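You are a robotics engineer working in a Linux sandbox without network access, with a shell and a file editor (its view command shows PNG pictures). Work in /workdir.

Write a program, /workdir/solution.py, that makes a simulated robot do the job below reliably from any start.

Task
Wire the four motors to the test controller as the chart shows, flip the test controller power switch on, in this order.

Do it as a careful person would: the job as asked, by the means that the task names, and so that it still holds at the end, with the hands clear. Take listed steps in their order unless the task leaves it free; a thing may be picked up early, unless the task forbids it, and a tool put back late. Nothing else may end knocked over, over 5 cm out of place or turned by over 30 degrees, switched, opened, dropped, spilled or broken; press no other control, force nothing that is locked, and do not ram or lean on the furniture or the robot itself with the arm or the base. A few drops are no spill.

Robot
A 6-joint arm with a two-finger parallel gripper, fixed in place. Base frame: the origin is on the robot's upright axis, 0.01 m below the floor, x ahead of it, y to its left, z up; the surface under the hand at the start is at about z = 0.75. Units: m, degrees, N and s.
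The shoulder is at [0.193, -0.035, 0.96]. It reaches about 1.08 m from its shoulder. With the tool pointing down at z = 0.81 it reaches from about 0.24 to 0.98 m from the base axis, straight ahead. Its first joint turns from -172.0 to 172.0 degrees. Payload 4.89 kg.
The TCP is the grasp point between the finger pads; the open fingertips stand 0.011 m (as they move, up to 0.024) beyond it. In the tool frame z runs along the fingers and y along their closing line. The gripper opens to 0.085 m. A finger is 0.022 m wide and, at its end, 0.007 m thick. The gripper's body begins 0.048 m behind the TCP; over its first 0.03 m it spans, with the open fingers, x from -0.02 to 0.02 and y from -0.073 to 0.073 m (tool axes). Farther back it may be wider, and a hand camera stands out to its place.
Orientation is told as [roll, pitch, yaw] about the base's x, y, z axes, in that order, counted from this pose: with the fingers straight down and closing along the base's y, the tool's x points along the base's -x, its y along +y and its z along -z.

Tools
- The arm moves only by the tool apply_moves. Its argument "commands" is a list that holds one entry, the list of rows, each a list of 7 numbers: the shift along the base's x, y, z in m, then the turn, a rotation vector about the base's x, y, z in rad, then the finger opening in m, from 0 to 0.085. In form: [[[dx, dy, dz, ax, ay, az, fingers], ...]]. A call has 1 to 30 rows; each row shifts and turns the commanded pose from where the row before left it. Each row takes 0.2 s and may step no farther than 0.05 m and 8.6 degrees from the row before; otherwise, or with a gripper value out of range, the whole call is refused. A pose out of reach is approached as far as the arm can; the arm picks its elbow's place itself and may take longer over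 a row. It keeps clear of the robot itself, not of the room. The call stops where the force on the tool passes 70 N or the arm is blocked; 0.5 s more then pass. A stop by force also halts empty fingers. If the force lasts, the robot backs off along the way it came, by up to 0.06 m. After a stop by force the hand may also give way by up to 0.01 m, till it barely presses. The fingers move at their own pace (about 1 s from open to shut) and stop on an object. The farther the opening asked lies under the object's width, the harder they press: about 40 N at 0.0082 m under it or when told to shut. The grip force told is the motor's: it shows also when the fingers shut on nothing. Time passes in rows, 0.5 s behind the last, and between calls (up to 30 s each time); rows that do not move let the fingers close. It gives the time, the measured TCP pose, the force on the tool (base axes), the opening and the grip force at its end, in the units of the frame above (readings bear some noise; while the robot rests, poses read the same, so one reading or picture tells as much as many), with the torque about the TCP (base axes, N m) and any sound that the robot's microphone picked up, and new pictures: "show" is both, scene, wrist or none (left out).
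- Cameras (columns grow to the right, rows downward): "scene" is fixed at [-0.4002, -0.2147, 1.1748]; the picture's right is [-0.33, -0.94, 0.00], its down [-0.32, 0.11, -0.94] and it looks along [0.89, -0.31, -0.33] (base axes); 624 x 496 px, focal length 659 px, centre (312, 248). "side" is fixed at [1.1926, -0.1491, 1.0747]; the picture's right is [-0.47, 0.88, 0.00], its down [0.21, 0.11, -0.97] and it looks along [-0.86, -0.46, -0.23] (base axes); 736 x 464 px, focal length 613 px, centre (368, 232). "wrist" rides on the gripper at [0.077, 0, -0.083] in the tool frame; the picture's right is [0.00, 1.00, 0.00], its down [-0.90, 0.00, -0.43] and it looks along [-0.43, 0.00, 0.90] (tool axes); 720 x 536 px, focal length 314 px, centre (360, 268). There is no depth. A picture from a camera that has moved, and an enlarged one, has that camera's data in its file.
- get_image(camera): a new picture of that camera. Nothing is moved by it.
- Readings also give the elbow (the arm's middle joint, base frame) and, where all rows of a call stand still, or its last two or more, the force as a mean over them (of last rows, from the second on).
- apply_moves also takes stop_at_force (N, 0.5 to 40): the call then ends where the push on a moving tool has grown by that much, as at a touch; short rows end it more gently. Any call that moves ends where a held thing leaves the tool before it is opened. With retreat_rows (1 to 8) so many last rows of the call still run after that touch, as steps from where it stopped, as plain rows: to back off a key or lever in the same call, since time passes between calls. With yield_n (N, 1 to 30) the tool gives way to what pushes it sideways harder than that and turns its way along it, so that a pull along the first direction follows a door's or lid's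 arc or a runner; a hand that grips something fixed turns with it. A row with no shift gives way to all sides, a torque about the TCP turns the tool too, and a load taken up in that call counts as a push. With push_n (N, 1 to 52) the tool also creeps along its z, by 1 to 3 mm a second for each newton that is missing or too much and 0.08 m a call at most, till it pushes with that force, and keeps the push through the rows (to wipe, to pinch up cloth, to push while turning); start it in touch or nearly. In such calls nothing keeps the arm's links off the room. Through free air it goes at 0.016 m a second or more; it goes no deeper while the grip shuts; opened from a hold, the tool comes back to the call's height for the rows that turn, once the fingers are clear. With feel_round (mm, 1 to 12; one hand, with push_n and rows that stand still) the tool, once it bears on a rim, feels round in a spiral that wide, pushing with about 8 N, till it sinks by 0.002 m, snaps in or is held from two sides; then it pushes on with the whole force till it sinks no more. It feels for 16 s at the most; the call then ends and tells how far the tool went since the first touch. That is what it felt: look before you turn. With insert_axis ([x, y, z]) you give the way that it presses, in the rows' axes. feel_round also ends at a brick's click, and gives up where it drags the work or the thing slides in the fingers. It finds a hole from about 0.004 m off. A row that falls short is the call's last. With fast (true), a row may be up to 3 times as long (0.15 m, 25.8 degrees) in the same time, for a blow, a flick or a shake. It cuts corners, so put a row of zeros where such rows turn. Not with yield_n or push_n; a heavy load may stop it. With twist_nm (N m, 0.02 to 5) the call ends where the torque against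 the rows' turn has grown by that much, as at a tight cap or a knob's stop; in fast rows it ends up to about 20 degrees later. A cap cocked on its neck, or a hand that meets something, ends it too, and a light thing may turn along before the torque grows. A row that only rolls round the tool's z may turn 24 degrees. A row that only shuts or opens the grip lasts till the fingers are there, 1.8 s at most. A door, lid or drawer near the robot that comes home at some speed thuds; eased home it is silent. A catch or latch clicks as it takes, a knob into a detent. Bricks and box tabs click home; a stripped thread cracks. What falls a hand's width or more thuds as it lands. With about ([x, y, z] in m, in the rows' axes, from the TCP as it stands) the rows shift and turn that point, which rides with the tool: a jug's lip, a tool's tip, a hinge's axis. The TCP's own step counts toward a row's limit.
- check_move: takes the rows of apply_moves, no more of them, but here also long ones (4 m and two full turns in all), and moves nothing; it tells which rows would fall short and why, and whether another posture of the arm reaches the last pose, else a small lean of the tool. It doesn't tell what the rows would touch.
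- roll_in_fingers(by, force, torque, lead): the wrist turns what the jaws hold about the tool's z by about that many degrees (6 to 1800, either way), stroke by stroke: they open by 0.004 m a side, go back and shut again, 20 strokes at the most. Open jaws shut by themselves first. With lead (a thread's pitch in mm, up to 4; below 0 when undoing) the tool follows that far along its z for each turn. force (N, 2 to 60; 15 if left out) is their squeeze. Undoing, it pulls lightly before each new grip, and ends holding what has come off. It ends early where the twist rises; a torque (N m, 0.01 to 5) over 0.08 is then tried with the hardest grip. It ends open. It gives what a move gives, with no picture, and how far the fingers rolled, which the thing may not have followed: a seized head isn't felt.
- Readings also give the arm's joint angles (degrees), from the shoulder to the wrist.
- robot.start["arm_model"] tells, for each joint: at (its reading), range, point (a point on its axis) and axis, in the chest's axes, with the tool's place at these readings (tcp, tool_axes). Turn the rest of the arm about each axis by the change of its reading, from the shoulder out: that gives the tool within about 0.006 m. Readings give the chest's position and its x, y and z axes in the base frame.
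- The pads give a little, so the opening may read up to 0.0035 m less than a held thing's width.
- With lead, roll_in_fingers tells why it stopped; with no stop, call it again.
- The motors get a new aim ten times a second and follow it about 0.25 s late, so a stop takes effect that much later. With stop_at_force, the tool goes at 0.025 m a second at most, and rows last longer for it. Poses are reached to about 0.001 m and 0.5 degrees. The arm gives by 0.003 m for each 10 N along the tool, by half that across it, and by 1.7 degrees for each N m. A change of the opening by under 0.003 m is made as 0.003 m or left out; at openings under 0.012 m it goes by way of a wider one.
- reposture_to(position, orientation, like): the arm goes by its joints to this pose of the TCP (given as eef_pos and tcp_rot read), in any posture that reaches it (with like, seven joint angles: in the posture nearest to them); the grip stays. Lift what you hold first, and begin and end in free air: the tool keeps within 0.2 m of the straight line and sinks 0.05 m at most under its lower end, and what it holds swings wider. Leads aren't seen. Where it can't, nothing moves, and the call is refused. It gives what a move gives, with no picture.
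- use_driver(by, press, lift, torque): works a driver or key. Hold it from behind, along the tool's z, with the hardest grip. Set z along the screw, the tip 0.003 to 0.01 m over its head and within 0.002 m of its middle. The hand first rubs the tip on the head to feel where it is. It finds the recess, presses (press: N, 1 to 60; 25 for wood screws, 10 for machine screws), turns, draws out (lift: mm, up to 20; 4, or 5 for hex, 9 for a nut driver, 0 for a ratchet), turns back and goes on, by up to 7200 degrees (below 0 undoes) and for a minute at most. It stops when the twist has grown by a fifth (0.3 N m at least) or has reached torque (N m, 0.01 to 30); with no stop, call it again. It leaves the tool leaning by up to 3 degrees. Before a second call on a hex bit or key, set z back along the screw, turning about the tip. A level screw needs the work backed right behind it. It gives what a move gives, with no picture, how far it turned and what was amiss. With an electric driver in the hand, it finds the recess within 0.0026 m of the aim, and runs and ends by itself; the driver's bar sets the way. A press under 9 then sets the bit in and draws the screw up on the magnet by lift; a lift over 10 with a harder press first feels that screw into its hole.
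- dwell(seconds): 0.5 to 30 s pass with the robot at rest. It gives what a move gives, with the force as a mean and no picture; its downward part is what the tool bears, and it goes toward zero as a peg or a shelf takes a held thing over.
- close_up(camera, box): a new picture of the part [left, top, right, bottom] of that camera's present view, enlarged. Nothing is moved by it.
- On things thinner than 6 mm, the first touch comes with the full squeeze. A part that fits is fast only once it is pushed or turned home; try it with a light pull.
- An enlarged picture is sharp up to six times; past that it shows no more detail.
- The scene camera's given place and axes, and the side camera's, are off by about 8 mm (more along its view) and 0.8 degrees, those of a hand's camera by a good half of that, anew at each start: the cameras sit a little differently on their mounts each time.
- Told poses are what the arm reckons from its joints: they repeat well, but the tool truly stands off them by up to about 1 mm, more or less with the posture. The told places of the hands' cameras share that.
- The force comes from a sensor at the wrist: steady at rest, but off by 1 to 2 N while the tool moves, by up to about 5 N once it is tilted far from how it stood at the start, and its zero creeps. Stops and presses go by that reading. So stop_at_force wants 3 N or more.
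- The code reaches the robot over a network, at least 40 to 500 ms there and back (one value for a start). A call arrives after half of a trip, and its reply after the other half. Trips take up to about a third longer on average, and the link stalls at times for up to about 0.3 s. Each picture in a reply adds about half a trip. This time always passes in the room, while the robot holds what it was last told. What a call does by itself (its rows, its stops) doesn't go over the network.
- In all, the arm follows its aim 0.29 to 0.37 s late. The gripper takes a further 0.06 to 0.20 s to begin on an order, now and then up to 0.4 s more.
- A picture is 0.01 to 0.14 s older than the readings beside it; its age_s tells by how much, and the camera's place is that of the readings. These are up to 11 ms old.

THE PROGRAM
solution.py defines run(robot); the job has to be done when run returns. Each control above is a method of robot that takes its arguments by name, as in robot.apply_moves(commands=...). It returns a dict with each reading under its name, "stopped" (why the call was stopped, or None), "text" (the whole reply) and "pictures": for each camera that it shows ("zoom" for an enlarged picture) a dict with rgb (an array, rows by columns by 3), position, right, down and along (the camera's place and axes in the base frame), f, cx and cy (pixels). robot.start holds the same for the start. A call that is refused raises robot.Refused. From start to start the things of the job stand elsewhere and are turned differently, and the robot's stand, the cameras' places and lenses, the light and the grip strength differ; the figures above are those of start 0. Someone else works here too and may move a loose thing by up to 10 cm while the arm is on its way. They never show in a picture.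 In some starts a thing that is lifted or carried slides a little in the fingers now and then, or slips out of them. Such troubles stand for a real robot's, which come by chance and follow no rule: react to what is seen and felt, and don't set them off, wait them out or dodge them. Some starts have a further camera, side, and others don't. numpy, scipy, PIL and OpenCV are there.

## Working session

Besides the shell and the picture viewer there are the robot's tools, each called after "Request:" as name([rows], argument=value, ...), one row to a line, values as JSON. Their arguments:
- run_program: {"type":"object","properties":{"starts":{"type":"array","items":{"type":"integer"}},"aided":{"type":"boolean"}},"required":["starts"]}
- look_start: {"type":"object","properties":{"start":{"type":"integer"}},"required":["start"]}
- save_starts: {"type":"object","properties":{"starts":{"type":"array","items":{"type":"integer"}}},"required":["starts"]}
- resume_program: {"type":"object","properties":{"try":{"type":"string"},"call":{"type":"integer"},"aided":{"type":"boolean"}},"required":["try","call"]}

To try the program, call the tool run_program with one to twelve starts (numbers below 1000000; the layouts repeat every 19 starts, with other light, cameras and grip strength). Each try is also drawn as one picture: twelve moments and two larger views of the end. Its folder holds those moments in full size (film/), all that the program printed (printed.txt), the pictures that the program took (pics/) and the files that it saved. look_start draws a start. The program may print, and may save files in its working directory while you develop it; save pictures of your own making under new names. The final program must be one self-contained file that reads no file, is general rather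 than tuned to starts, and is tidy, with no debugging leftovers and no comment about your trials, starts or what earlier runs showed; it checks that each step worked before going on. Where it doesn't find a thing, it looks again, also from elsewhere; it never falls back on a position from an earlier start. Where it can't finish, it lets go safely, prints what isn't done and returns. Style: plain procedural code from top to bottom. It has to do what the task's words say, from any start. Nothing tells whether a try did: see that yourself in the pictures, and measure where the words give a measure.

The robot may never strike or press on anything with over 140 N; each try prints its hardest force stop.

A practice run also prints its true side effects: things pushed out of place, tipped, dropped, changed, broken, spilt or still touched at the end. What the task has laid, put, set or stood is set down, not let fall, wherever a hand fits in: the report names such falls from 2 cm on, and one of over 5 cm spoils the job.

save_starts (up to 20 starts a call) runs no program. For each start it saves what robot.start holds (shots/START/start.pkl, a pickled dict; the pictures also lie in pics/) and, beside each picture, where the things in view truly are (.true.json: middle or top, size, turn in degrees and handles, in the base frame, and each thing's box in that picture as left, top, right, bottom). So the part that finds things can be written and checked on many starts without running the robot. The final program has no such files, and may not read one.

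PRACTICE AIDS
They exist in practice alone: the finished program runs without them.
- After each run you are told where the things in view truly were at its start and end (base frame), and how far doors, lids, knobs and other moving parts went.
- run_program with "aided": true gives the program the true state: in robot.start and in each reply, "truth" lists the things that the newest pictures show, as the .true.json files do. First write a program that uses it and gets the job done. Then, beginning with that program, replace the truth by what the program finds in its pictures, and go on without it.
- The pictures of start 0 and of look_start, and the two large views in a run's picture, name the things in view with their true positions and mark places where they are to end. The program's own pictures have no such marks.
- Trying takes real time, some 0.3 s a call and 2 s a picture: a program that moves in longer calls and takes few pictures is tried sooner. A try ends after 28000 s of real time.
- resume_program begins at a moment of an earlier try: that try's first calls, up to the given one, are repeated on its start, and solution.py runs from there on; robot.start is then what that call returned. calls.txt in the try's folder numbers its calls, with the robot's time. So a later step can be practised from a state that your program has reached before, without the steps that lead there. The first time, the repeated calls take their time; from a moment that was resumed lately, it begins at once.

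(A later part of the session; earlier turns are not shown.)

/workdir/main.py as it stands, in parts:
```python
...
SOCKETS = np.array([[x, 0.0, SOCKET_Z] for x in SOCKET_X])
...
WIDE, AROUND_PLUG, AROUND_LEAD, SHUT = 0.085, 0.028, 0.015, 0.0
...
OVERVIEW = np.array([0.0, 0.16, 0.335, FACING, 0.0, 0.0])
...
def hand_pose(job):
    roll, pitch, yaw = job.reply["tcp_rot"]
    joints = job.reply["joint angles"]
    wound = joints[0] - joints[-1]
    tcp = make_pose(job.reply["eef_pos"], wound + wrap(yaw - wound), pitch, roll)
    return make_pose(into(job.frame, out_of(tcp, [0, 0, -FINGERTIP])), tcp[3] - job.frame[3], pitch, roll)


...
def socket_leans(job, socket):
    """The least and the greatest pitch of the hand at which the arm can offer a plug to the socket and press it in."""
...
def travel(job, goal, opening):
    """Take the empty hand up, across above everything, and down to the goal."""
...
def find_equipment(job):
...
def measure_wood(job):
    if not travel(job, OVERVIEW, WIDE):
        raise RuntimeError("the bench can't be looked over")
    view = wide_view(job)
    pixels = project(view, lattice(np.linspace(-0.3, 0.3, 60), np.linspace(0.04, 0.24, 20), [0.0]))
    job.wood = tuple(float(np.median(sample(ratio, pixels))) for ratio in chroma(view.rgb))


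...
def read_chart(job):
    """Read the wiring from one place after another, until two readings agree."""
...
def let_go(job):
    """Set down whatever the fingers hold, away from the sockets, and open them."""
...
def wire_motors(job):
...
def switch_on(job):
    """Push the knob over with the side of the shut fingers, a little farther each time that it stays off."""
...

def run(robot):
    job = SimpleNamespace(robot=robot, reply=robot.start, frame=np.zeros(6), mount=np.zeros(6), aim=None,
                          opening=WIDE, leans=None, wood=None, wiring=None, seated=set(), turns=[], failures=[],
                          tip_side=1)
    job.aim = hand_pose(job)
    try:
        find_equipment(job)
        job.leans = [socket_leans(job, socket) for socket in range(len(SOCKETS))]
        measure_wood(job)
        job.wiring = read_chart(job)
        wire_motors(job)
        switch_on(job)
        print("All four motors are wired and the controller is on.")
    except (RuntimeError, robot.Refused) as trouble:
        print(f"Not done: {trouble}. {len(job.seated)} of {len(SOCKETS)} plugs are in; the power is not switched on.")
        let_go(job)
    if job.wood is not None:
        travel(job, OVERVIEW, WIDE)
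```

```bash
cd /workdir && python3 - <<'E'
s=open('main.py').read()
old=s[s.index('def run(robot):'):]
new='''# ---------------------------------------------------------------- the job

def stand_clear(job):
    try:
        let_go(job)
        if job.leans is not None:
            travel(job, OVERVIEW, WIDE)
    except job.robot.Refused as refusal:
        print(f"The hand could not be taken clear: {refusal}")


def run(robot):
    job = SimpleNamespace(robot=robot, reply=robot.start, frame=np.zeros(6), mount=np.zeros(6), aim=None,
                          opening=WIDE, leans=None, wood=None, wiring=None, seated=set(), turns=[], failures=[],
                          tip_side=1)
    job.aim = hand_pose(job)
    try:
        find_equipment(job)
        job.leans = [socket_leans(job, socket) for socket in range(len(SOCKETS))]
        measure_wood(job)
        job.wiring = read_chart(job)
        wire_motors(job)
        switch_on(job)
        print("All four motors are wired and the controller is on.")
    except (RuntimeError, ValueError, robot.Refused) as trouble:
        print(f"Not done: {trouble}. {len(job.seated)} of {len(SOCKETS)} plugs are in; the power is not switched on.")
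    stand_clear(job)
'''
s=s.replace(old,new)
open('main.py','w').write(s)
E
cp main.py main_v019.py; cp main.py solution.py; python3 -c "import solution; print('ok')"; tail -40 solution.py; grep -n "open(\|truth\|imwrite\|\.save\|pickle" solution.py
```

```text
ok
        if knob[0] < SWITCH_PIVOT[0] - 0.005:
            return
        if overtravel is None:
            break
        start = make_pose([knob[0] + 0.028, knob[1], SWITCH_PIVOT[2] + 0.017], FACING)
        end = shifted(start, x=SWITCH_PIVOT[0] + 0.003 - overtravel - start[0])
        if travel(job, at_height(start, TRAVEL_Z), SHUT) and set_fingers(job, SHUT) < 0.002:
            if move(job, [start], step=0.01, guard=6.0):
                move(job, [end], step=0.002, guard=min(15.0 + 2500 * overtravel, 40.0), pressing=True)
            move(job, [shifted(job.aim, x=0.008), at_height(shifted(job.aim, x=0.008), TRAVEL_Z)], step=0.015)
    raise RuntimeError("the power switch did not go over")


# ---------------------------------------------------------------- the job

def stand_clear(job):
    try:
        let_go(job)
        if job.leans is not None:
            travel(job, OVERVIEW, WIDE)
    except job.robot.Refused as refusal:
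        print(f"The hand could not be taken clear: {refusal}")


def run(robot):
    job = SimpleNamespace(robot=robot, reply=robot.start, frame=np.zeros(6), mount=np.zeros(6), aim=None,
                          opening=WIDE, leans=None, wood=None, wiring=None, seated=set(), turns=[], failures=[],
                          tip_side=1)
    job.aim = hand_pose(job)
    try:
        find_equipment(job)
        job.leans = [socket_leans(job, socket) for socket in range(len(SOCKETS))]
        measure_wood(job)
        job.wiring = read_chart(job)
        wire_motors(job)
        switch_on(job)
        print("All four motors are wired and the controller is on.")
    except (RuntimeError, ValueError, robot.Refused) as trouble:
        print(f"Not done: {trouble}. {len(job.seated)} of {len(SOCKETS)} plugs are in; the power is not switched on.")
    stand_clear(job)
```

Request:
run_program(starts=[3001,3002,3003,3004,3005,3006,3007,3008,3009,3010,3011,3012], aided=false)

```text
start 3001: the program ran to its end; ended at 695 s after 367 calls; force stops 0; side effects: none; picture: runs/019_start3001/film.png
truly, at the start (base frame, m): red lead middle [0.396, -0.637, 0.75]; red plug middle [0.62, -0.619, 0.755], turned -87.0 degrees; red plug middle [0.175, -0.678, 0.755], turned 105.0 degrees; green lead middle [0.154, -0.541, 0.75]; green plug middle [0.375, -0.567, 0.755], turned -111.0 degrees; green plug middle [-0.069, -0.567, 0.755], turned 100.0 degrees; blue lead middle [0.328, -0.598, 0.751]; blue plug middle [0.544, -0.65, 0.755], turned -115.0 degrees; blue plug middle [0.114, -0.628, 0.755], turned 119.0 degrees; yellow lead middle [0.354, -0.488, 0.75]; yellow plug middle [0.579, -0.478, 0.755], turned -87.0 degrees; yellow plug middle [0.129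, -0.499, 0.755], turned 93.0 degrees; test controller power switch middle [0.193, -0.726, 0.83], turned to -22.0 degrees (shut -22.0, open 22.0)
truly, at the end (base frame, m): red lead middle [0.406, -0.578, 0.761]; red plug middle [0.438, -0.695, 0.782], turned 177.0 degrees; red plug middle [0.329, -0.689, 0.781], turned 177.0 degrees; green lead middle [0.401, -0.587, 0.765]; green plug middle [0.518, -0.699, 0.782], turned 177.0 degrees; green plug middle [0.276, -0.686, 0.782], turned 177.0 degrees; blue lead middle [0.111, -0.573, 0.762]; blue plug middle [0.222, -0.683, 0.782], turned 177.0 degrees; blue plug middle [-0.021, -0.67, 0.782], turned 177.0 degrees; yellow lead middle [0.111, -0.559, 0.763]; yellow plug middle [0.168, -0.68, 0.782], turned 177.0 degrees; yellow plug middle [0.059, -0.674, 0.782], turned 177.0 degrees; test controller power switch middle [0.179, -0.725, 0.83], turned to 22.0 degrees (shut -22.0, open 22.0)
truly, parts that move: test controller power switch turns from -22 (shut) to 22 (open) degrees: -22 at the start, -22 to 22 on the way, 22 at the end
All four motors are wired and the controller is on.

start 3002: the program ran to its end; ended at 436 s after 294 calls; force stops 0; side effects: none; picture: runs/019_start3002/film.png
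truly, at the start (base frame, m): red lead middle [0.364, -0.605, 0.742]; red plug middle [0.586, -0.631, 0.746], turned -97.0 degrees; red plug middle [0.143, -0.566, 0.746], turned 86.0 degrees; green lead middle [0.499, -0.447, 0.743]; green plug middle [0.722, -0.421, 0.746], turned -84.0 degrees; green plug middle [0.277, -0.485, 0.746], turned 102.0 degrees; blue lead middle [0.479, -0.564, 0.743]; blue plug middle [0.701, -0.525, 0.746], turned -80.0 degrees; blue plug middle [0.265, -0.63, 0.746], turned 116.0 degrees; yellow lead middle [0.353, -0.458, 0.742]; yellow plug middle [0.573, -0.465, 0.746], turned -78.0 degrees; yellow plug middle [0.131, -0.442, 0.746], turned 92.0 degrees; test controller power switch middle [0.387, -0.722, 0.821], turned to -22.0 degrees (shut -22.0, open 22.0)
truly, at the end (base frame, m): red lead middle [0.599, -0.56, 0.752]; red plug middle [0.626, -0.659, 0.773], turned -177.0 degrees; red plug middle [0.517, -0.668, 0.773], turned -176.0 degrees; green lead middle [0.574, -0.558, 0.756]; green plug middle [0.706, -0.654, 0.773], turned -175.0 degrees; green plug middle [0.463, -0.672, 0.773], turned -176.0 degrees; blue lead middle [0.28, -0.581, 0.754]; blue plug middle [0.409, -0.676, 0.773], turned -175.0 degrees; blue plug middle [0.167, -0.694, 0.773], turned -176.0 degrees; yellow lead middle [0.284, -0.567, 0.755]; yellow plug middle [0.356, -0.68, 0.773], turned -176.0 degrees; yellow plug middle [0.247, -0.688, 0.773], turned -176.0 degrees; test controller power switch middle [0.373, -0.723, 0.821], turned to 22.0 degrees (shut -22.0, open 22.0)
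truly, parts that move: test controller power switch turns from -22 (shut) to 22 (open) degrees: -22 at the start, -22 to 22 on the way, 22 at the end
All four motors are wired and the controller is on.

start 3003: the program ran to its end; ended at 545 s after 344 calls; force stops 0; side effects: none; picture: runs/019_start3003/film.png
truly, at the start (base frame, m): red lead middle [0.4, -0.442, 0.739]; red plug middle [0.62, -0.391, 0.743], turned -75.0 degrees; red plug middle [0.179, -0.484, 0.743], turned 102.0 degrees; green lead middle [0.404, -0.337, 0.739]; green plug middle [0.621, -0.276, 0.743], turned -74.0 degrees; green plug middle [0.187, -0.397, 0.743], turned 106.0 degrees; blue lead middle [0.561, -0.487, 0.739]; blue plug middle [0.785, -0.465, 0.743], turned -86.0 degrees; blue plug middle [0.337, -0.484, 0.743], turned 88.0 degrees; yellow lead middle [0.61, -0.42, 0.74]; yellow plug middle [0.812, -0.318, 0.743], turned -65.0 degrees; yellow plug middle [0.416, -0.533, 0.744], turned 125.0 degrees; test controller power switch middle [0.464, -0.597, 0.818], turned to -22.0 degrees (shut -22.0, open 22.0)
truly, at the end (base frame, m): red lead middle [0.67, -0.427, 0.749]; red plug middle [0.7, -0.524, 0.77], turned -173.0 degrees; red plug middle [0.592, -0.537, 0.77], turned -173.0 degrees; green lead middle [0.645, -0.424, 0.753]; green plug middle [0.779, -0.514, 0.77], turned -173.0 degrees; green plug middle [0.538, -0.543, 0.77], turned -173.0 degrees; blue lead middle [0.35, -0.461, 0.753]; blue plug middle [0.485, -0.55, 0.77], turned -173.0 degrees; blue plug middle [0.243, -0.58, 0.77], turned -173.0 degrees; yellow lead middle [0.393, -0.449, 0.75]; yellow plug middle [0.431, -0.557, 0.77], turned -173.0 degrees; yellow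 plug middle [0.323, -0.57, 0.77], turned -173.0 degrees; test controller power switch middle [0.45, -0.599, 0.818], turned to 22.0 degrees (shut -22.0, open 22.0)
truly, parts that move: test controller power switch turns from -22 (shut) to 22 (open) degrees: -22 at the start, -22 to 22 on the way, 22 at the end
All four motors are wired and the controller is on.

start 3004: the program ran to its end; ended at 457 s after 295 calls; force stops 0; side effects: none; picture: runs/019_start3004/film.png
truly, at the start (base frame, m): red lead middle [0.445, -0.696, 0.753]; red plug middle [0.66, -0.761, 0.756], turned -107.0 degrees; red plug middle [0.248, -0.593, 0.757], turned 48.0 degrees; green lead middle [0.287, -0.554, 0.752]; green plug middle [0.51, -0.587, 0.756], turned -102.0 degrees; green plug middle [0.063, -0.53, 0.756], turned 84.0 degrees; blue lead middle [0.365, -0.661, 0.752]; blue plug middle [0.587, -0.695, 0.756], turned -99.0 degrees; blue plug middle [0.141, -0.649, 0.756], turned 85.0 degrees; yellow lead middle [0.38, -0.542, 0.752]; yellow plug middle [0.601, -0.587, 0.756], turned -101.0 degrees; yellow plug middle [0.159, -0.497, 0.756], turned 78.0 degrees; test controller power switch middle [0.269, -0.804, 0.831], turned to -22.0 degrees (shut -22.0, open 22.0)
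truly, at the end (base frame, m): red lead middle [0.461, -0.655, 0.763]; red plug middle [0.515, -0.776, 0.783], turned 176.0 degrees; red plug middle [0.406, -0.769, 0.783], turned 176.0 degrees; green lead middle [0.479, -0.668, 0.768]; green plug middle [0.595, -0.781, 0.783], turned 176.0 degrees; green plug middle [0.352, -0.765, 0.783], turned 176.0 degrees; blue lead middle [0.182, -0.649, 0.764]; blue plug middle [0.298, -0.762, 0.783], turned 176.0 degrees; blue plug middle [0.056, -0.745, 0.783], turned 176.0 degrees; yellow lead middle [0.19, -0.636, 0.765]; yellow plug middle [0.244, -0.758, 0.783], turned 176.0 degrees; yellow plug middle [0.135, -0.751, 0.783], turned 176.0 degrees; test controller power switch middle [0.255, -0.803, 0.831], turned to 22.0 degrees (shut -22.0, open 22.0)
truly, parts that move: test controller power switch turns from -22 (shut) to 22 (open) degrees: -22 at the start, -22 to 22 on the way, 22 at the end
All four motors are wired and the controller is on.

start 3005: the program ran to its end; ended at 594 s after 327 calls; force stops 0; side effects: none; picture: runs/019_start3005/film.png
truly, at the start (base frame, m): red lead middle [0.203, -0.695, 0.746]; red plug middle [0.428, -0.688, 0.75], turned -89.0 degrees; red plug middle [-0.022, -0.703, 0.75], turned 92.0 degrees; green lead middle [0.273, -0.465, 0.746]; green plug middle [0.499, -0.465, 0.75], turned -90.0 degrees; green plug middle [0.048, -0.466, 0.75], turned 90.0 degrees; blue lead middle [0.306, -0.663, 0.746]; blue plug middle [0.531, -0.681, 0.75], turned -96.0 degrees; blue plug middle [0.081, -0.645, 0.75], turned 85.0 degrees; yellow lead middle [0.38, -0.513, 0.746]; yellow plug middle [0.606, -0.505, 0.75], turned -88.0 degrees; yellow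 plug middle [0.155, -0.521, 0.75], turned 92.0 degrees; test controller power switch middle [0.244, -0.766, 0.825], turned to -22.0 degrees (shut -22.0, open 22.0)
truly, at the end (base frame, m): red lead middle [0.428, -0.609, 0.757]; red plug middle [0.488, -0.727, 0.777], turned 179.0 degrees; red plug middle [0.379, -0.725, 0.777], turned 179.0 degrees; green lead middle [0.448, -0.62, 0.762]; green plug middle [0.568, -0.729, 0.777], turned 179.0 degrees; green plug middle [0.325, -0.724, 0.778], turned 178.0 degrees; blue lead middle [0.15, -0.615, 0.759]; blue plug middle [0.271, -0.722, 0.778], turned 179.0 degrees; blue plug middle [0.028, -0.717, 0.777], turned 179.0 degrees; yellow lead middle [0.157, -0.602, 0.759]; yellow plug middle [0.217, -0.721, 0.777], turned 179.0 degrees; yellow plug middle [0.108, -0.719, 0.777], turned 179.0 degrees; test controller power switch middle [0.23, -0.766, 0.825], turned to 22.0 degrees (shut -22.0, open 22.0)
truly, parts that move: test controller power switch turns from -22 (shut) to 22 (open) degrees: -22 at the start, -22 to 22 on the way, 22 at the end
All four motors are wired and the controller is on.

start 3006: the program ran to its end; ended at 458 s after 312 calls; force stops 0; side effects: none; picture: runs/019_start3006/film.png
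truly, at the start (base frame, m): red lead middle [0.407, -0.611, 0.749]; red plug middle [0.626, -0.561, 0.753], turned -75.0 degrees; red plug middle [0.192, -0.669, 0.753], turned 116.0 degrees; green lead middle [0.587, -0.472, 0.749]; green plug middle [0.809, -0.431, 0.753], turned -84.0 degrees; green plug middle [0.366, -0.514, 0.753], turned 100.0 degrees; blue lead middle [0.477, -0.586, 0.75]; blue plug middle [0.689, -0.509, 0.753], turned -71.0 degrees; blue plug middle [0.277, -0.685, 0.753], turned 122.0 degrees; yellow lead middle [0.414, -0.459, 0.749]; yellow plug middle [0.63, -0.411, 0.753], turned -95.0 degrees; yellow plug middle [0.2, -0.53, 0.753], turned 103.0 degrees; test controller power switch middle [0.463, -0.727, 0.828], turned to -22.0 degrees (shut -22.0, open 22.0)
truly, at the end (base frame, m): red lead middle [0.633, -0.551, 0.76]; red plug middle [0.701, -0.663, 0.78], turned -176.0 degrees; red plug middle [0.593, -0.672, 0.78], turned -175.0 degrees; green lead middle [0.65, -0.562, 0.765]; green plug middle [0.781, -0.657, 0.78], turned -175.0 degrees; green plug middle [0.539, -0.676, 0.78], turned -175.0 degrees; blue lead middle [0.361, -0.587, 0.761]; blue plug middle [0.485, -0.681, 0.78], turned -175.0 degrees; blue plug middle [0.243, -0.7, 0.78], turned -176.0 degrees; yellow lead middle [0.359, -0.573, 0.762]; yellow plug middle [0.431, -0.685, 0.78], turned -175.0 degrees; yellow plug middle [0.322, -0.694, 0.78], turned -175.0 degrees; test controller power switch middle [0.448, -0.728, 0.828], turned to 22.0 degrees (shut -22.0, open 22.0)
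truly, parts that move: test controller power switch turns from -22 (shut) to 22 (open) degrees: -22 at the start, -22 to 22 on the way, 22 at the end
All four motors are wired and the controller is on.

start 3007: the program ran to its end; ended at 500 s after 314 calls; force stops 0; side effects: none; picture: runs/019_start3007/film.png
truly, at the start (base frame, m): red lead middle [0.351, -0.522, 0.736]; red plug middle [0.577, -0.526, 0.741], turned -91.0 degrees; red plug middle [0.126, -0.517, 0.741], turned 89.0 degrees; green lead middle [0.257, -0.47, 0.736]; green plug middle [0.481, -0.492, 0.741], turned -96.0 degrees; green plug middle [0.033, -0.446, 0.741], turned 84.0 degrees; blue lead middle [0.134, -0.624, 0.736]; blue plug middle [0.358, -0.598, 0.741], turned -84.0 degrees; blue plug middle [-0.09, -0.649, 0.741], turned 96.0 degrees; yellow lead middle [0.226, -0.575, 0.736]; yellow plug middle [0.449, -0.542, 0.741], turned -82.0 degrees; yellow plug middle [0.003, -0.608, 0.741], turned 98.0 degrees; test controller power switch middle [0.226, -0.692, 0.816], turned to -22.0 degrees (shut -22.0, open 22.0); wiring chart middle [0.195, -0.856, 0.846], turned -180.0 degrees
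truly, at the end (base frame, m): red lead middle [0.439, -0.544, 0.748]; red plug middle [0.47, -0.653, 0.768], turned 179.0 degrees; red plug middle [0.361, -0.65, 0.768], turned 179.0 degrees; green lead middle [0.429, -0.547, 0.75]; green plug middle [0.55, -0.654, 0.768], turned 179.0 degrees; green plug middle [0.307, -0.649, 0.768], turned 179.0 degrees; blue lead middle [0.122, -0.549, 0.751]; blue plug middle [0.253, -0.648, 0.768], turned 179.0 degrees; blue plug middle [0.01, -0.643, 0.768], turned 179.0 degrees; yellow lead middle [0.182, -0.538, 0.749]; yellow plug middle [0.199, -0.647, 0.768], turned 178.0 degrees; yellow plug middle [0.09, -0.644, 0.768], turned 179.0 degrees; test controller power switch middle [0.212, -0.692, 0.816], turned to 22.0 degrees (shut -22.0, open 22.0)
truly, parts that move: test controller power switch turns from -22 (shut) to 22 (open) degrees: -22 at the start, -22 to 22 on the way, 22 at the end
All four motors are wired and the controller is on.

start 3008: the program ran to its end; ended at 542 s after 328 calls; force stops 0; side effects: none; picture: runs/019_start3008/film.png
truly, at the start (base frame, m): red lead middle [0.501, -0.557, 0.751]; red plug middle [0.726, -0.551, 0.756], turned -88.0 degrees; red plug middle [0.275, -0.566, 0.756], turned 92.0 degrees; green lead middle [0.359, -0.389, 0.751]; green plug middle [0.584, -0.381, 0.756], turned -88.0 degrees; green plug middle [0.134, -0.397, 0.756], turned 92.0 degrees; blue lead middle [0.398, -0.591, 0.751]; blue plug middle [0.623, -0.585, 0.756], turned -91.0 degrees; blue plug middle [0.174, -0.611, 0.756], turned 96.0 degrees; yellow lead middle [0.465, -0.477, 0.751]; yellow plug middle [0.689, -0.504, 0.756], turned -97.0 degrees;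 yellow plug middle [0.241, -0.45, 0.756], turned 83.0 degrees; test controller power switch middle [0.366, -0.661, 0.831], turned to -22.0 degrees (shut -22.0, open 22.0)
truly, at the end (base frame, m): red lead middle [0.555, -0.483, 0.763]; red plug middle [0.603, -0.593, 0.783], turned -174.0 degrees; red plug middle [0.495, -0.604, 0.783], turned -174.0 degrees; green lead middle [0.551, -0.492, 0.767]; green plug middle [0.683, -0.585, 0.783], turned -174.0 degrees; green plug middle [0.441, -0.609, 0.783], turned -174.0 degrees; blue lead middle [0.256, -0.522, 0.763]; blue plug middle [0.387, -0.614, 0.783], turned -174.0 degrees; blue plug middle [0.146, -0.638, 0.783], turned -174.0 degrees; yellow lead middle [0.262, -0.508, 0.764]; yellow plug middle [0.334, -0.62, 0.783], turned -174.0 degrees; yellow plug middle [0.225, -0.63, 0.783], turned -174.0 degrees; test controller power switch middle [0.352, -0.662, 0.831], turned to 22.0 degrees (shut -22.0, open 22.0)
truly, parts that move: test controller power switch turns from -22 (shut) to 22 (open) degrees: -22 at the start, -22 to 22 on the way, 22 at the end
All four motors are wired and the controller is on.

start 3009: the program ran to its end; ended at 467 s after 312 calls; force stops 0; side effects: none; picture: runs/019_start3009/film.png
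truly, at the start (base frame, m): red lead middle [0.458, -0.667, 0.75]; red plug middle [0.676, -0.723, 0.754], turned -104.0 degrees; red plug middle [0.239, -0.617, 0.754], turned 81.0 degrees; green lead middle [0.298, -0.559, 0.75]; green plug middle [0.513, -0.49, 0.754], turned -72.0 degrees; green plug middle [0.083, -0.628, 0.754], turned 108.0 degrees; blue lead middle [0.27, -0.712, 0.75]; blue plug middle [0.479, -0.775, 0.754], turned -127.0 degrees; blue plug middle [0.046, -0.711, 0.754], turned 93.0 degrees; yellow lead middle [0.356, -0.66, 0.751]; yellow plug middle [0.58, -0.631, 0.754], turned -90.0 degrees; yellow plug middle [0.133, -0.693, 0.754], turned 93.0 degrees; test controller power switch middle [0.282, -0.8, 0.829], turned to -22.0 degrees (shut -22.0, open 22.0)
truly, at the end (base frame, m): red lead middle [0.46, -0.631, 0.761]; red plug middle [0.523, -0.746, 0.781], turned -178.0 degrees; red plug middle [0.414, -0.75, 0.781], turned -178.0 degrees; green lead middle [0.474, -0.642, 0.765]; green plug middle [0.603, -0.743, 0.781], turned -178.0 degrees; green plug middle [0.36, -0.752, 0.782], turned -178.0 degrees; blue lead middle [0.181, -0.653, 0.764]; blue plug middle [0.306, -0.754, 0.781], turned -178.0 degrees; blue plug middle [0.063, -0.763, 0.781], turned -178.0 degrees; yellow lead middle [0.221, -0.644, 0.763]; yellow plug middle [0.252, -0.756, 0.781], turned -178.0 degrees; yellow plug middle [0.143, -0.76, 0.781], turned -178.0 degrees; test controller power switch middle [0.267, -0.8, 0.829], turned to 22.0 degrees (shut -22.0, open 22.0)
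truly, parts that move: test controller power switch turns from -22 (shut) to 22 (open) degrees: -22 at the start, -22 to 22 on the way, 22 at the end
All four motors are wired and the controller is on.

start 3010: the program ran to its end; ended at 489 s after 312 calls; force stops 0; side effects: none; picture: runs/019_start3010/film.png
truly, at the start (base frame, m): red lead middle [0.385, -0.61, 0.745]; red plug middle [0.609, -0.583, 0.749], turned -83.0 degrees; red plug middle [0.161, -0.636, 0.749], turned 97.0 degrees; green lead middle [0.372, -0.518, 0.745]; green plug middle [0.597, -0.505, 0.749], turned -87.0 degrees; green plug middle [0.147, -0.53, 0.749], turned 93.0 degrees; blue lead middle [0.464, -0.693, 0.745]; blue plug middle [0.689, -0.699, 0.749], turned -91.0 degrees; blue plug middle [0.24, -0.691, 0.749], turned 92.0 degrees; yellow lead middle [0.504, -0.652, 0.746]; yellow plug middle [0.716, -0.625, 0.749], turned -105.0 degrees; yellow plug middle [0.309, -0.757, 0.749], turned 118.0 degrees; test controller power switch middle [0.336, -0.801, 0.824], turned to -22.0 degrees (shut -22.0, open 22.0)
truly, at the end (base frame, m): red lead middle [0.546, -0.637, 0.755]; red plug middle [0.573, -0.731, 0.776], turned -174.0 degrees; red plug middle [0.465, -0.743, 0.776], turned -174.0 degrees; green lead middle [0.52, -0.631, 0.758]; green plug middle [0.653, -0.722, 0.776], turned -174.0 degrees; green plug middle [0.411, -0.748, 0.776], turned -174.0 degrees; blue lead middle [0.225, -0.662, 0.761]; blue plug middle [0.358, -0.754, 0.776], turned -174.0 degrees; blue plug middle [0.116, -0.78, 0.776], turned -174.0 degrees; yellow lead middle [0.245, -0.65, 0.756]; yellow plug middle [0.304, -0.76, 0.776], turned -174.0 degrees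; yellow plug middle [0.195, -0.772, 0.776], turned -174.0 degrees; test controller power switch middle [0.322, -0.803, 0.824], turned to 22.0 degrees (shut -22.0, open 22.0)
truly, parts that move: test controller power switch turns from -22 (shut) to 22 (open) degrees: -22 at the start, -22 to 22 on the way, 22 at the end
All four motors are wired and the controller is on.

start 3011: the program ran to its end; ended at 414 s after 260 calls; force stops 0; side effects: none; picture: runs/019_start3011/film.png
truly, at the start (base frame, m): red lead middle [0.623, -0.53, 0.749]; red plug middle [0.847, -0.542, 0.753], turned -95.0 degrees; red plug middle [0.4, -0.551, 0.753], turned 102.0 degrees; green lead middle [0.348, -0.387, 0.749]; green plug middle [0.571, -0.357, 0.753], turned -82.0 degrees; green plug middle [0.124, -0.417, 0.753], turned 98.0 degrees; blue lead middle [0.406, -0.5, 0.749]; blue plug middle [0.631, -0.505, 0.753], turned -93.0 degrees; blue plug middle [0.181, -0.485, 0.753], turned 88.0 degrees; yellow lead middle [0.61, -0.421, 0.749]; yellow plug middle [0.835, -0.427, 0.753], turned -92.0 degrees; yellow plug middle [0.384, -0.415, 0.753], turned 88.0 degrees; test controller power switch middle [0.433, -0.651, 0.828], turned to -22.0 degrees (shut -22.0, open 22.0)
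truly, at the end (base frame, m): red lead middle [0.595, -0.565, 0.759]; red plug middle [0.674, -0.597, 0.78], turned -178.0 degrees; red plug middle [0.565, -0.601, 0.78], turned -178.0 degrees; green lead middle [0.628, -0.494, 0.761]; green plug middle [0.754, -0.595, 0.78], turned -178.0 degrees; green plug middle [0.511, -0.603, 0.78], turned -178.0 degrees; blue lead middle [0.33, -0.505, 0.761]; blue plug middle [0.457, -0.605, 0.78], turned -178.0 degrees; blue plug middle [0.215, -0.614, 0.78], turned -178.0 degrees; yellow lead middle [0.338, -0.492, 0.762]; yellow plug middle [0.404, -0.607, 0.78], turned -178.0 degrees; yellow plug middle [0.295, -0.611, 0.78], turned -178.0 degrees; test controller power switch middle [0.419, -0.651, 0.828], turned to 22.0 degrees (shut -22.0, open 22.0)
truly, parts that move: test controller power switch turns from -22 (shut) to 22 (open) degrees: -22 at the start, -22 to 22 on the way, 22 at the end
All four motors are wired and the controller is on.

start 3012: the program ran to its end; ended at 527 s after 295 calls; force stops 0; side effects: none; picture: runs/019_start3012/film.png
truly, at the start (base frame, m): red lead middle [0.107, -0.739, 0.748]; red plug middle [0.33, -0.767, 0.752], turned -93.0 degrees; red plug middle [-0.116, -0.712, 0.752], turned 83.0 degrees; green lead middle [0.069, -0.562, 0.748]; green plug middle [0.294, -0.582, 0.752], turned -95.0 degrees; green plug middle [-0.155, -0.541, 0.752], turned 85.0 degrees; blue lead middle [0.232, -0.733, 0.748]; blue plug middle [0.455, -0.768, 0.752], turned -103.0 degrees; blue plug middle [0.008, -0.704, 0.752], turned 82.0 degrees; yellow lead middle [0.128, -0.611, 0.748]; yellow plug middle [0.35, -0.65, 0.752], turned -100.0 degrees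; yellow plug middle [-0.094, -0.571, 0.752], turned 80.0 degrees; test controller power switch middle [0.133, -0.821, 0.827], turned to -22.0 degrees (shut -22.0, open 22.0)
truly, at the end (base frame, m): red lead middle [0.338, -0.683, 0.759]; red plug middle [0.38, -0.806, 0.779], turned 173.0 degrees; red plug middle [0.272, -0.793, 0.779], turned 173.0 degrees; green lead middle [0.35, -0.696, 0.762]; green plug middle [0.459, -0.815, 0.779], turned 173.0 degrees; green plug middle [0.218, -0.786, 0.779], turned 173.0 degrees; blue lead middle [0.054, -0.661, 0.76]; blue plug middle [0.164, -0.78, 0.779], turned 173.0 degrees; blue plug middle [-0.077, -0.751, 0.779], turned 173.0 degrees; yellow lead middle [0.062, -0.649, 0.761]; yellow plug middle [0.111, -0.773, 0.779], turned 173.0 degrees; yellow plug middle [0.003, -0.761, 0.779], turned 173.0 degrees; test controller power switch middle [0.119, -0.819, 0.827], turned to 22.0 degrees (shut -22.0, open 22.0)
truly, parts that move: test controller power switch turns from -22 (shut) to 22 (open) degrees: -22 at the start, -22 to 22 on the way, 22 at the end
All four motors are wired and the controller is on.
```

View /workdir/runs/019_start3001/film.png

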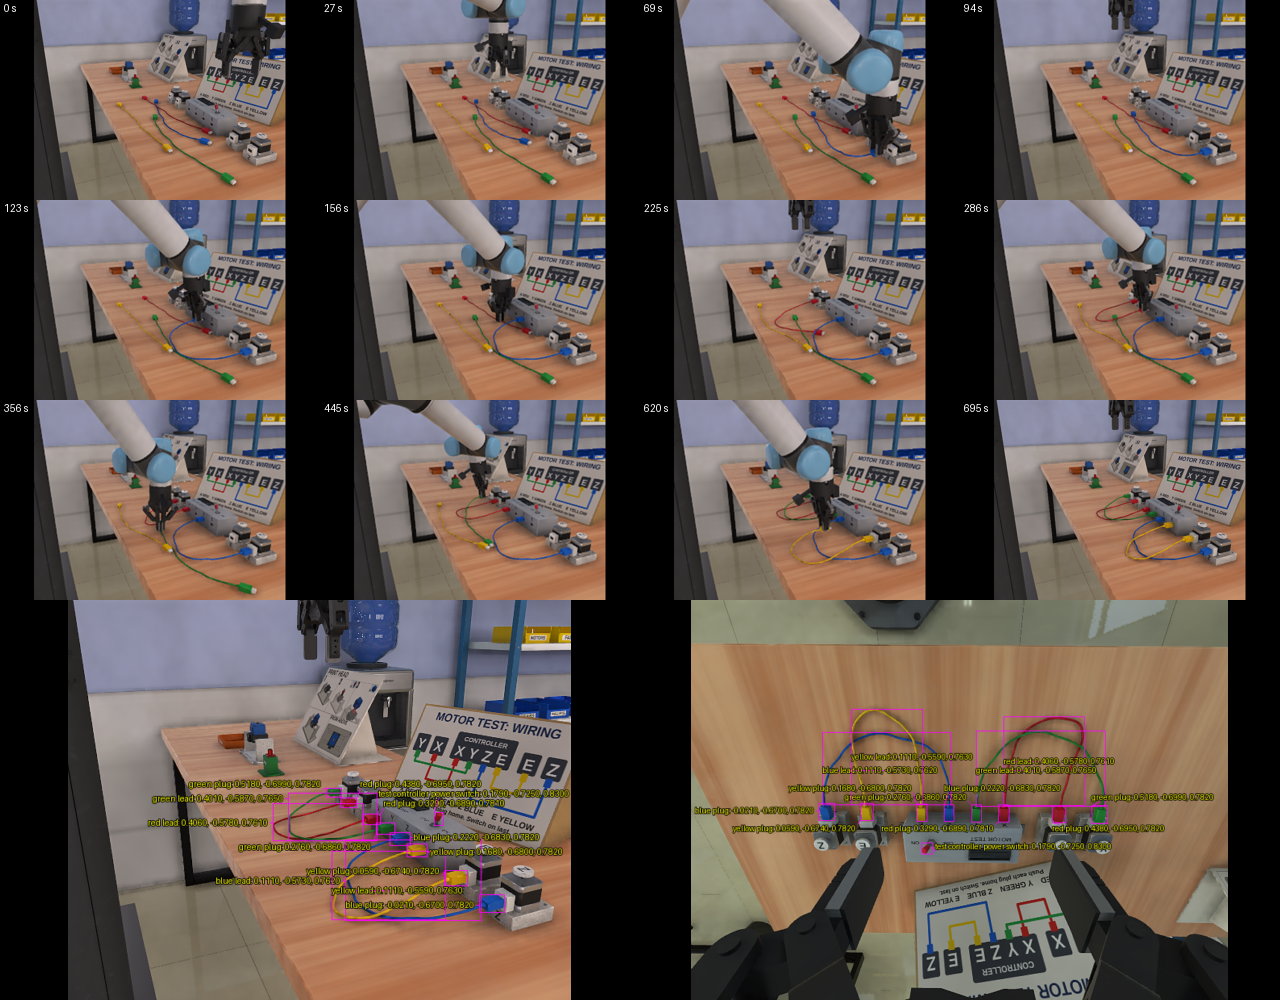

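```bash
cd /workdir && ls runs/019_start3001 runs/019_start3001/film; ls runs/019_start3001/pics | head -30; ls runs/019_start3001/pics | wc -l; head -5 runs/019_start3001/calls.txt; cat runs/019_start30*/printed.txt
```

```text
runs/019_start3001:
calls.txt
film
film.png
pics
printed.txt
solution.py

runs/019_start3001/film:
00_0s.png
01_27s.png
02_69s.png
03_94s.png
04_123s.png
05_156s.png
06_225s.png
07_286s.png
08_356s.png
09_445s.png
10_620s.png
11_695s.png
000_scene.json
000_scene.png
000_side.json
000_side.png
000_wrist.json
000_wrist.png
005_zoom.json
005_zoom.png
006_zoom.json
006_zoom.png
009_wrist.json
009_wrist.png
013_wrist.json
013_wrist.png
016_wrist.json
016_wrist.png
020_wrist.json
020_wrist.png
024_wrist.json
024_wrist.png
027_wrist.json
027_wrist.png
031_zoom.json
031_zoom.png
032_zoom.json
032_zoom.png
036_zoom.json
036_zoom.png
037_zoom.json
037_zoom.png
178
1 2.5 s apply_moves
2 4.8 s check_move
3 8.8 s apply_moves
4 9.2 s close_up
5 9.9 s close_up
All four motors are wired and the controller is on.
All four motors are wired and the controller is on.
All four motors are wired and the controller is on.
All four motors are wired and the controller is on.
All four motors are wired and the controller is on.
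All four motors are wired and the controller is on.
All four motors are wired and the controller is on.
All four motors are wired and the controller is on.
All four motors are wired and the controller is on.
All four motors are wired and the controller is on.
All four motors are wired and the controller is on.
All four motors are wired and the controller is on.
```

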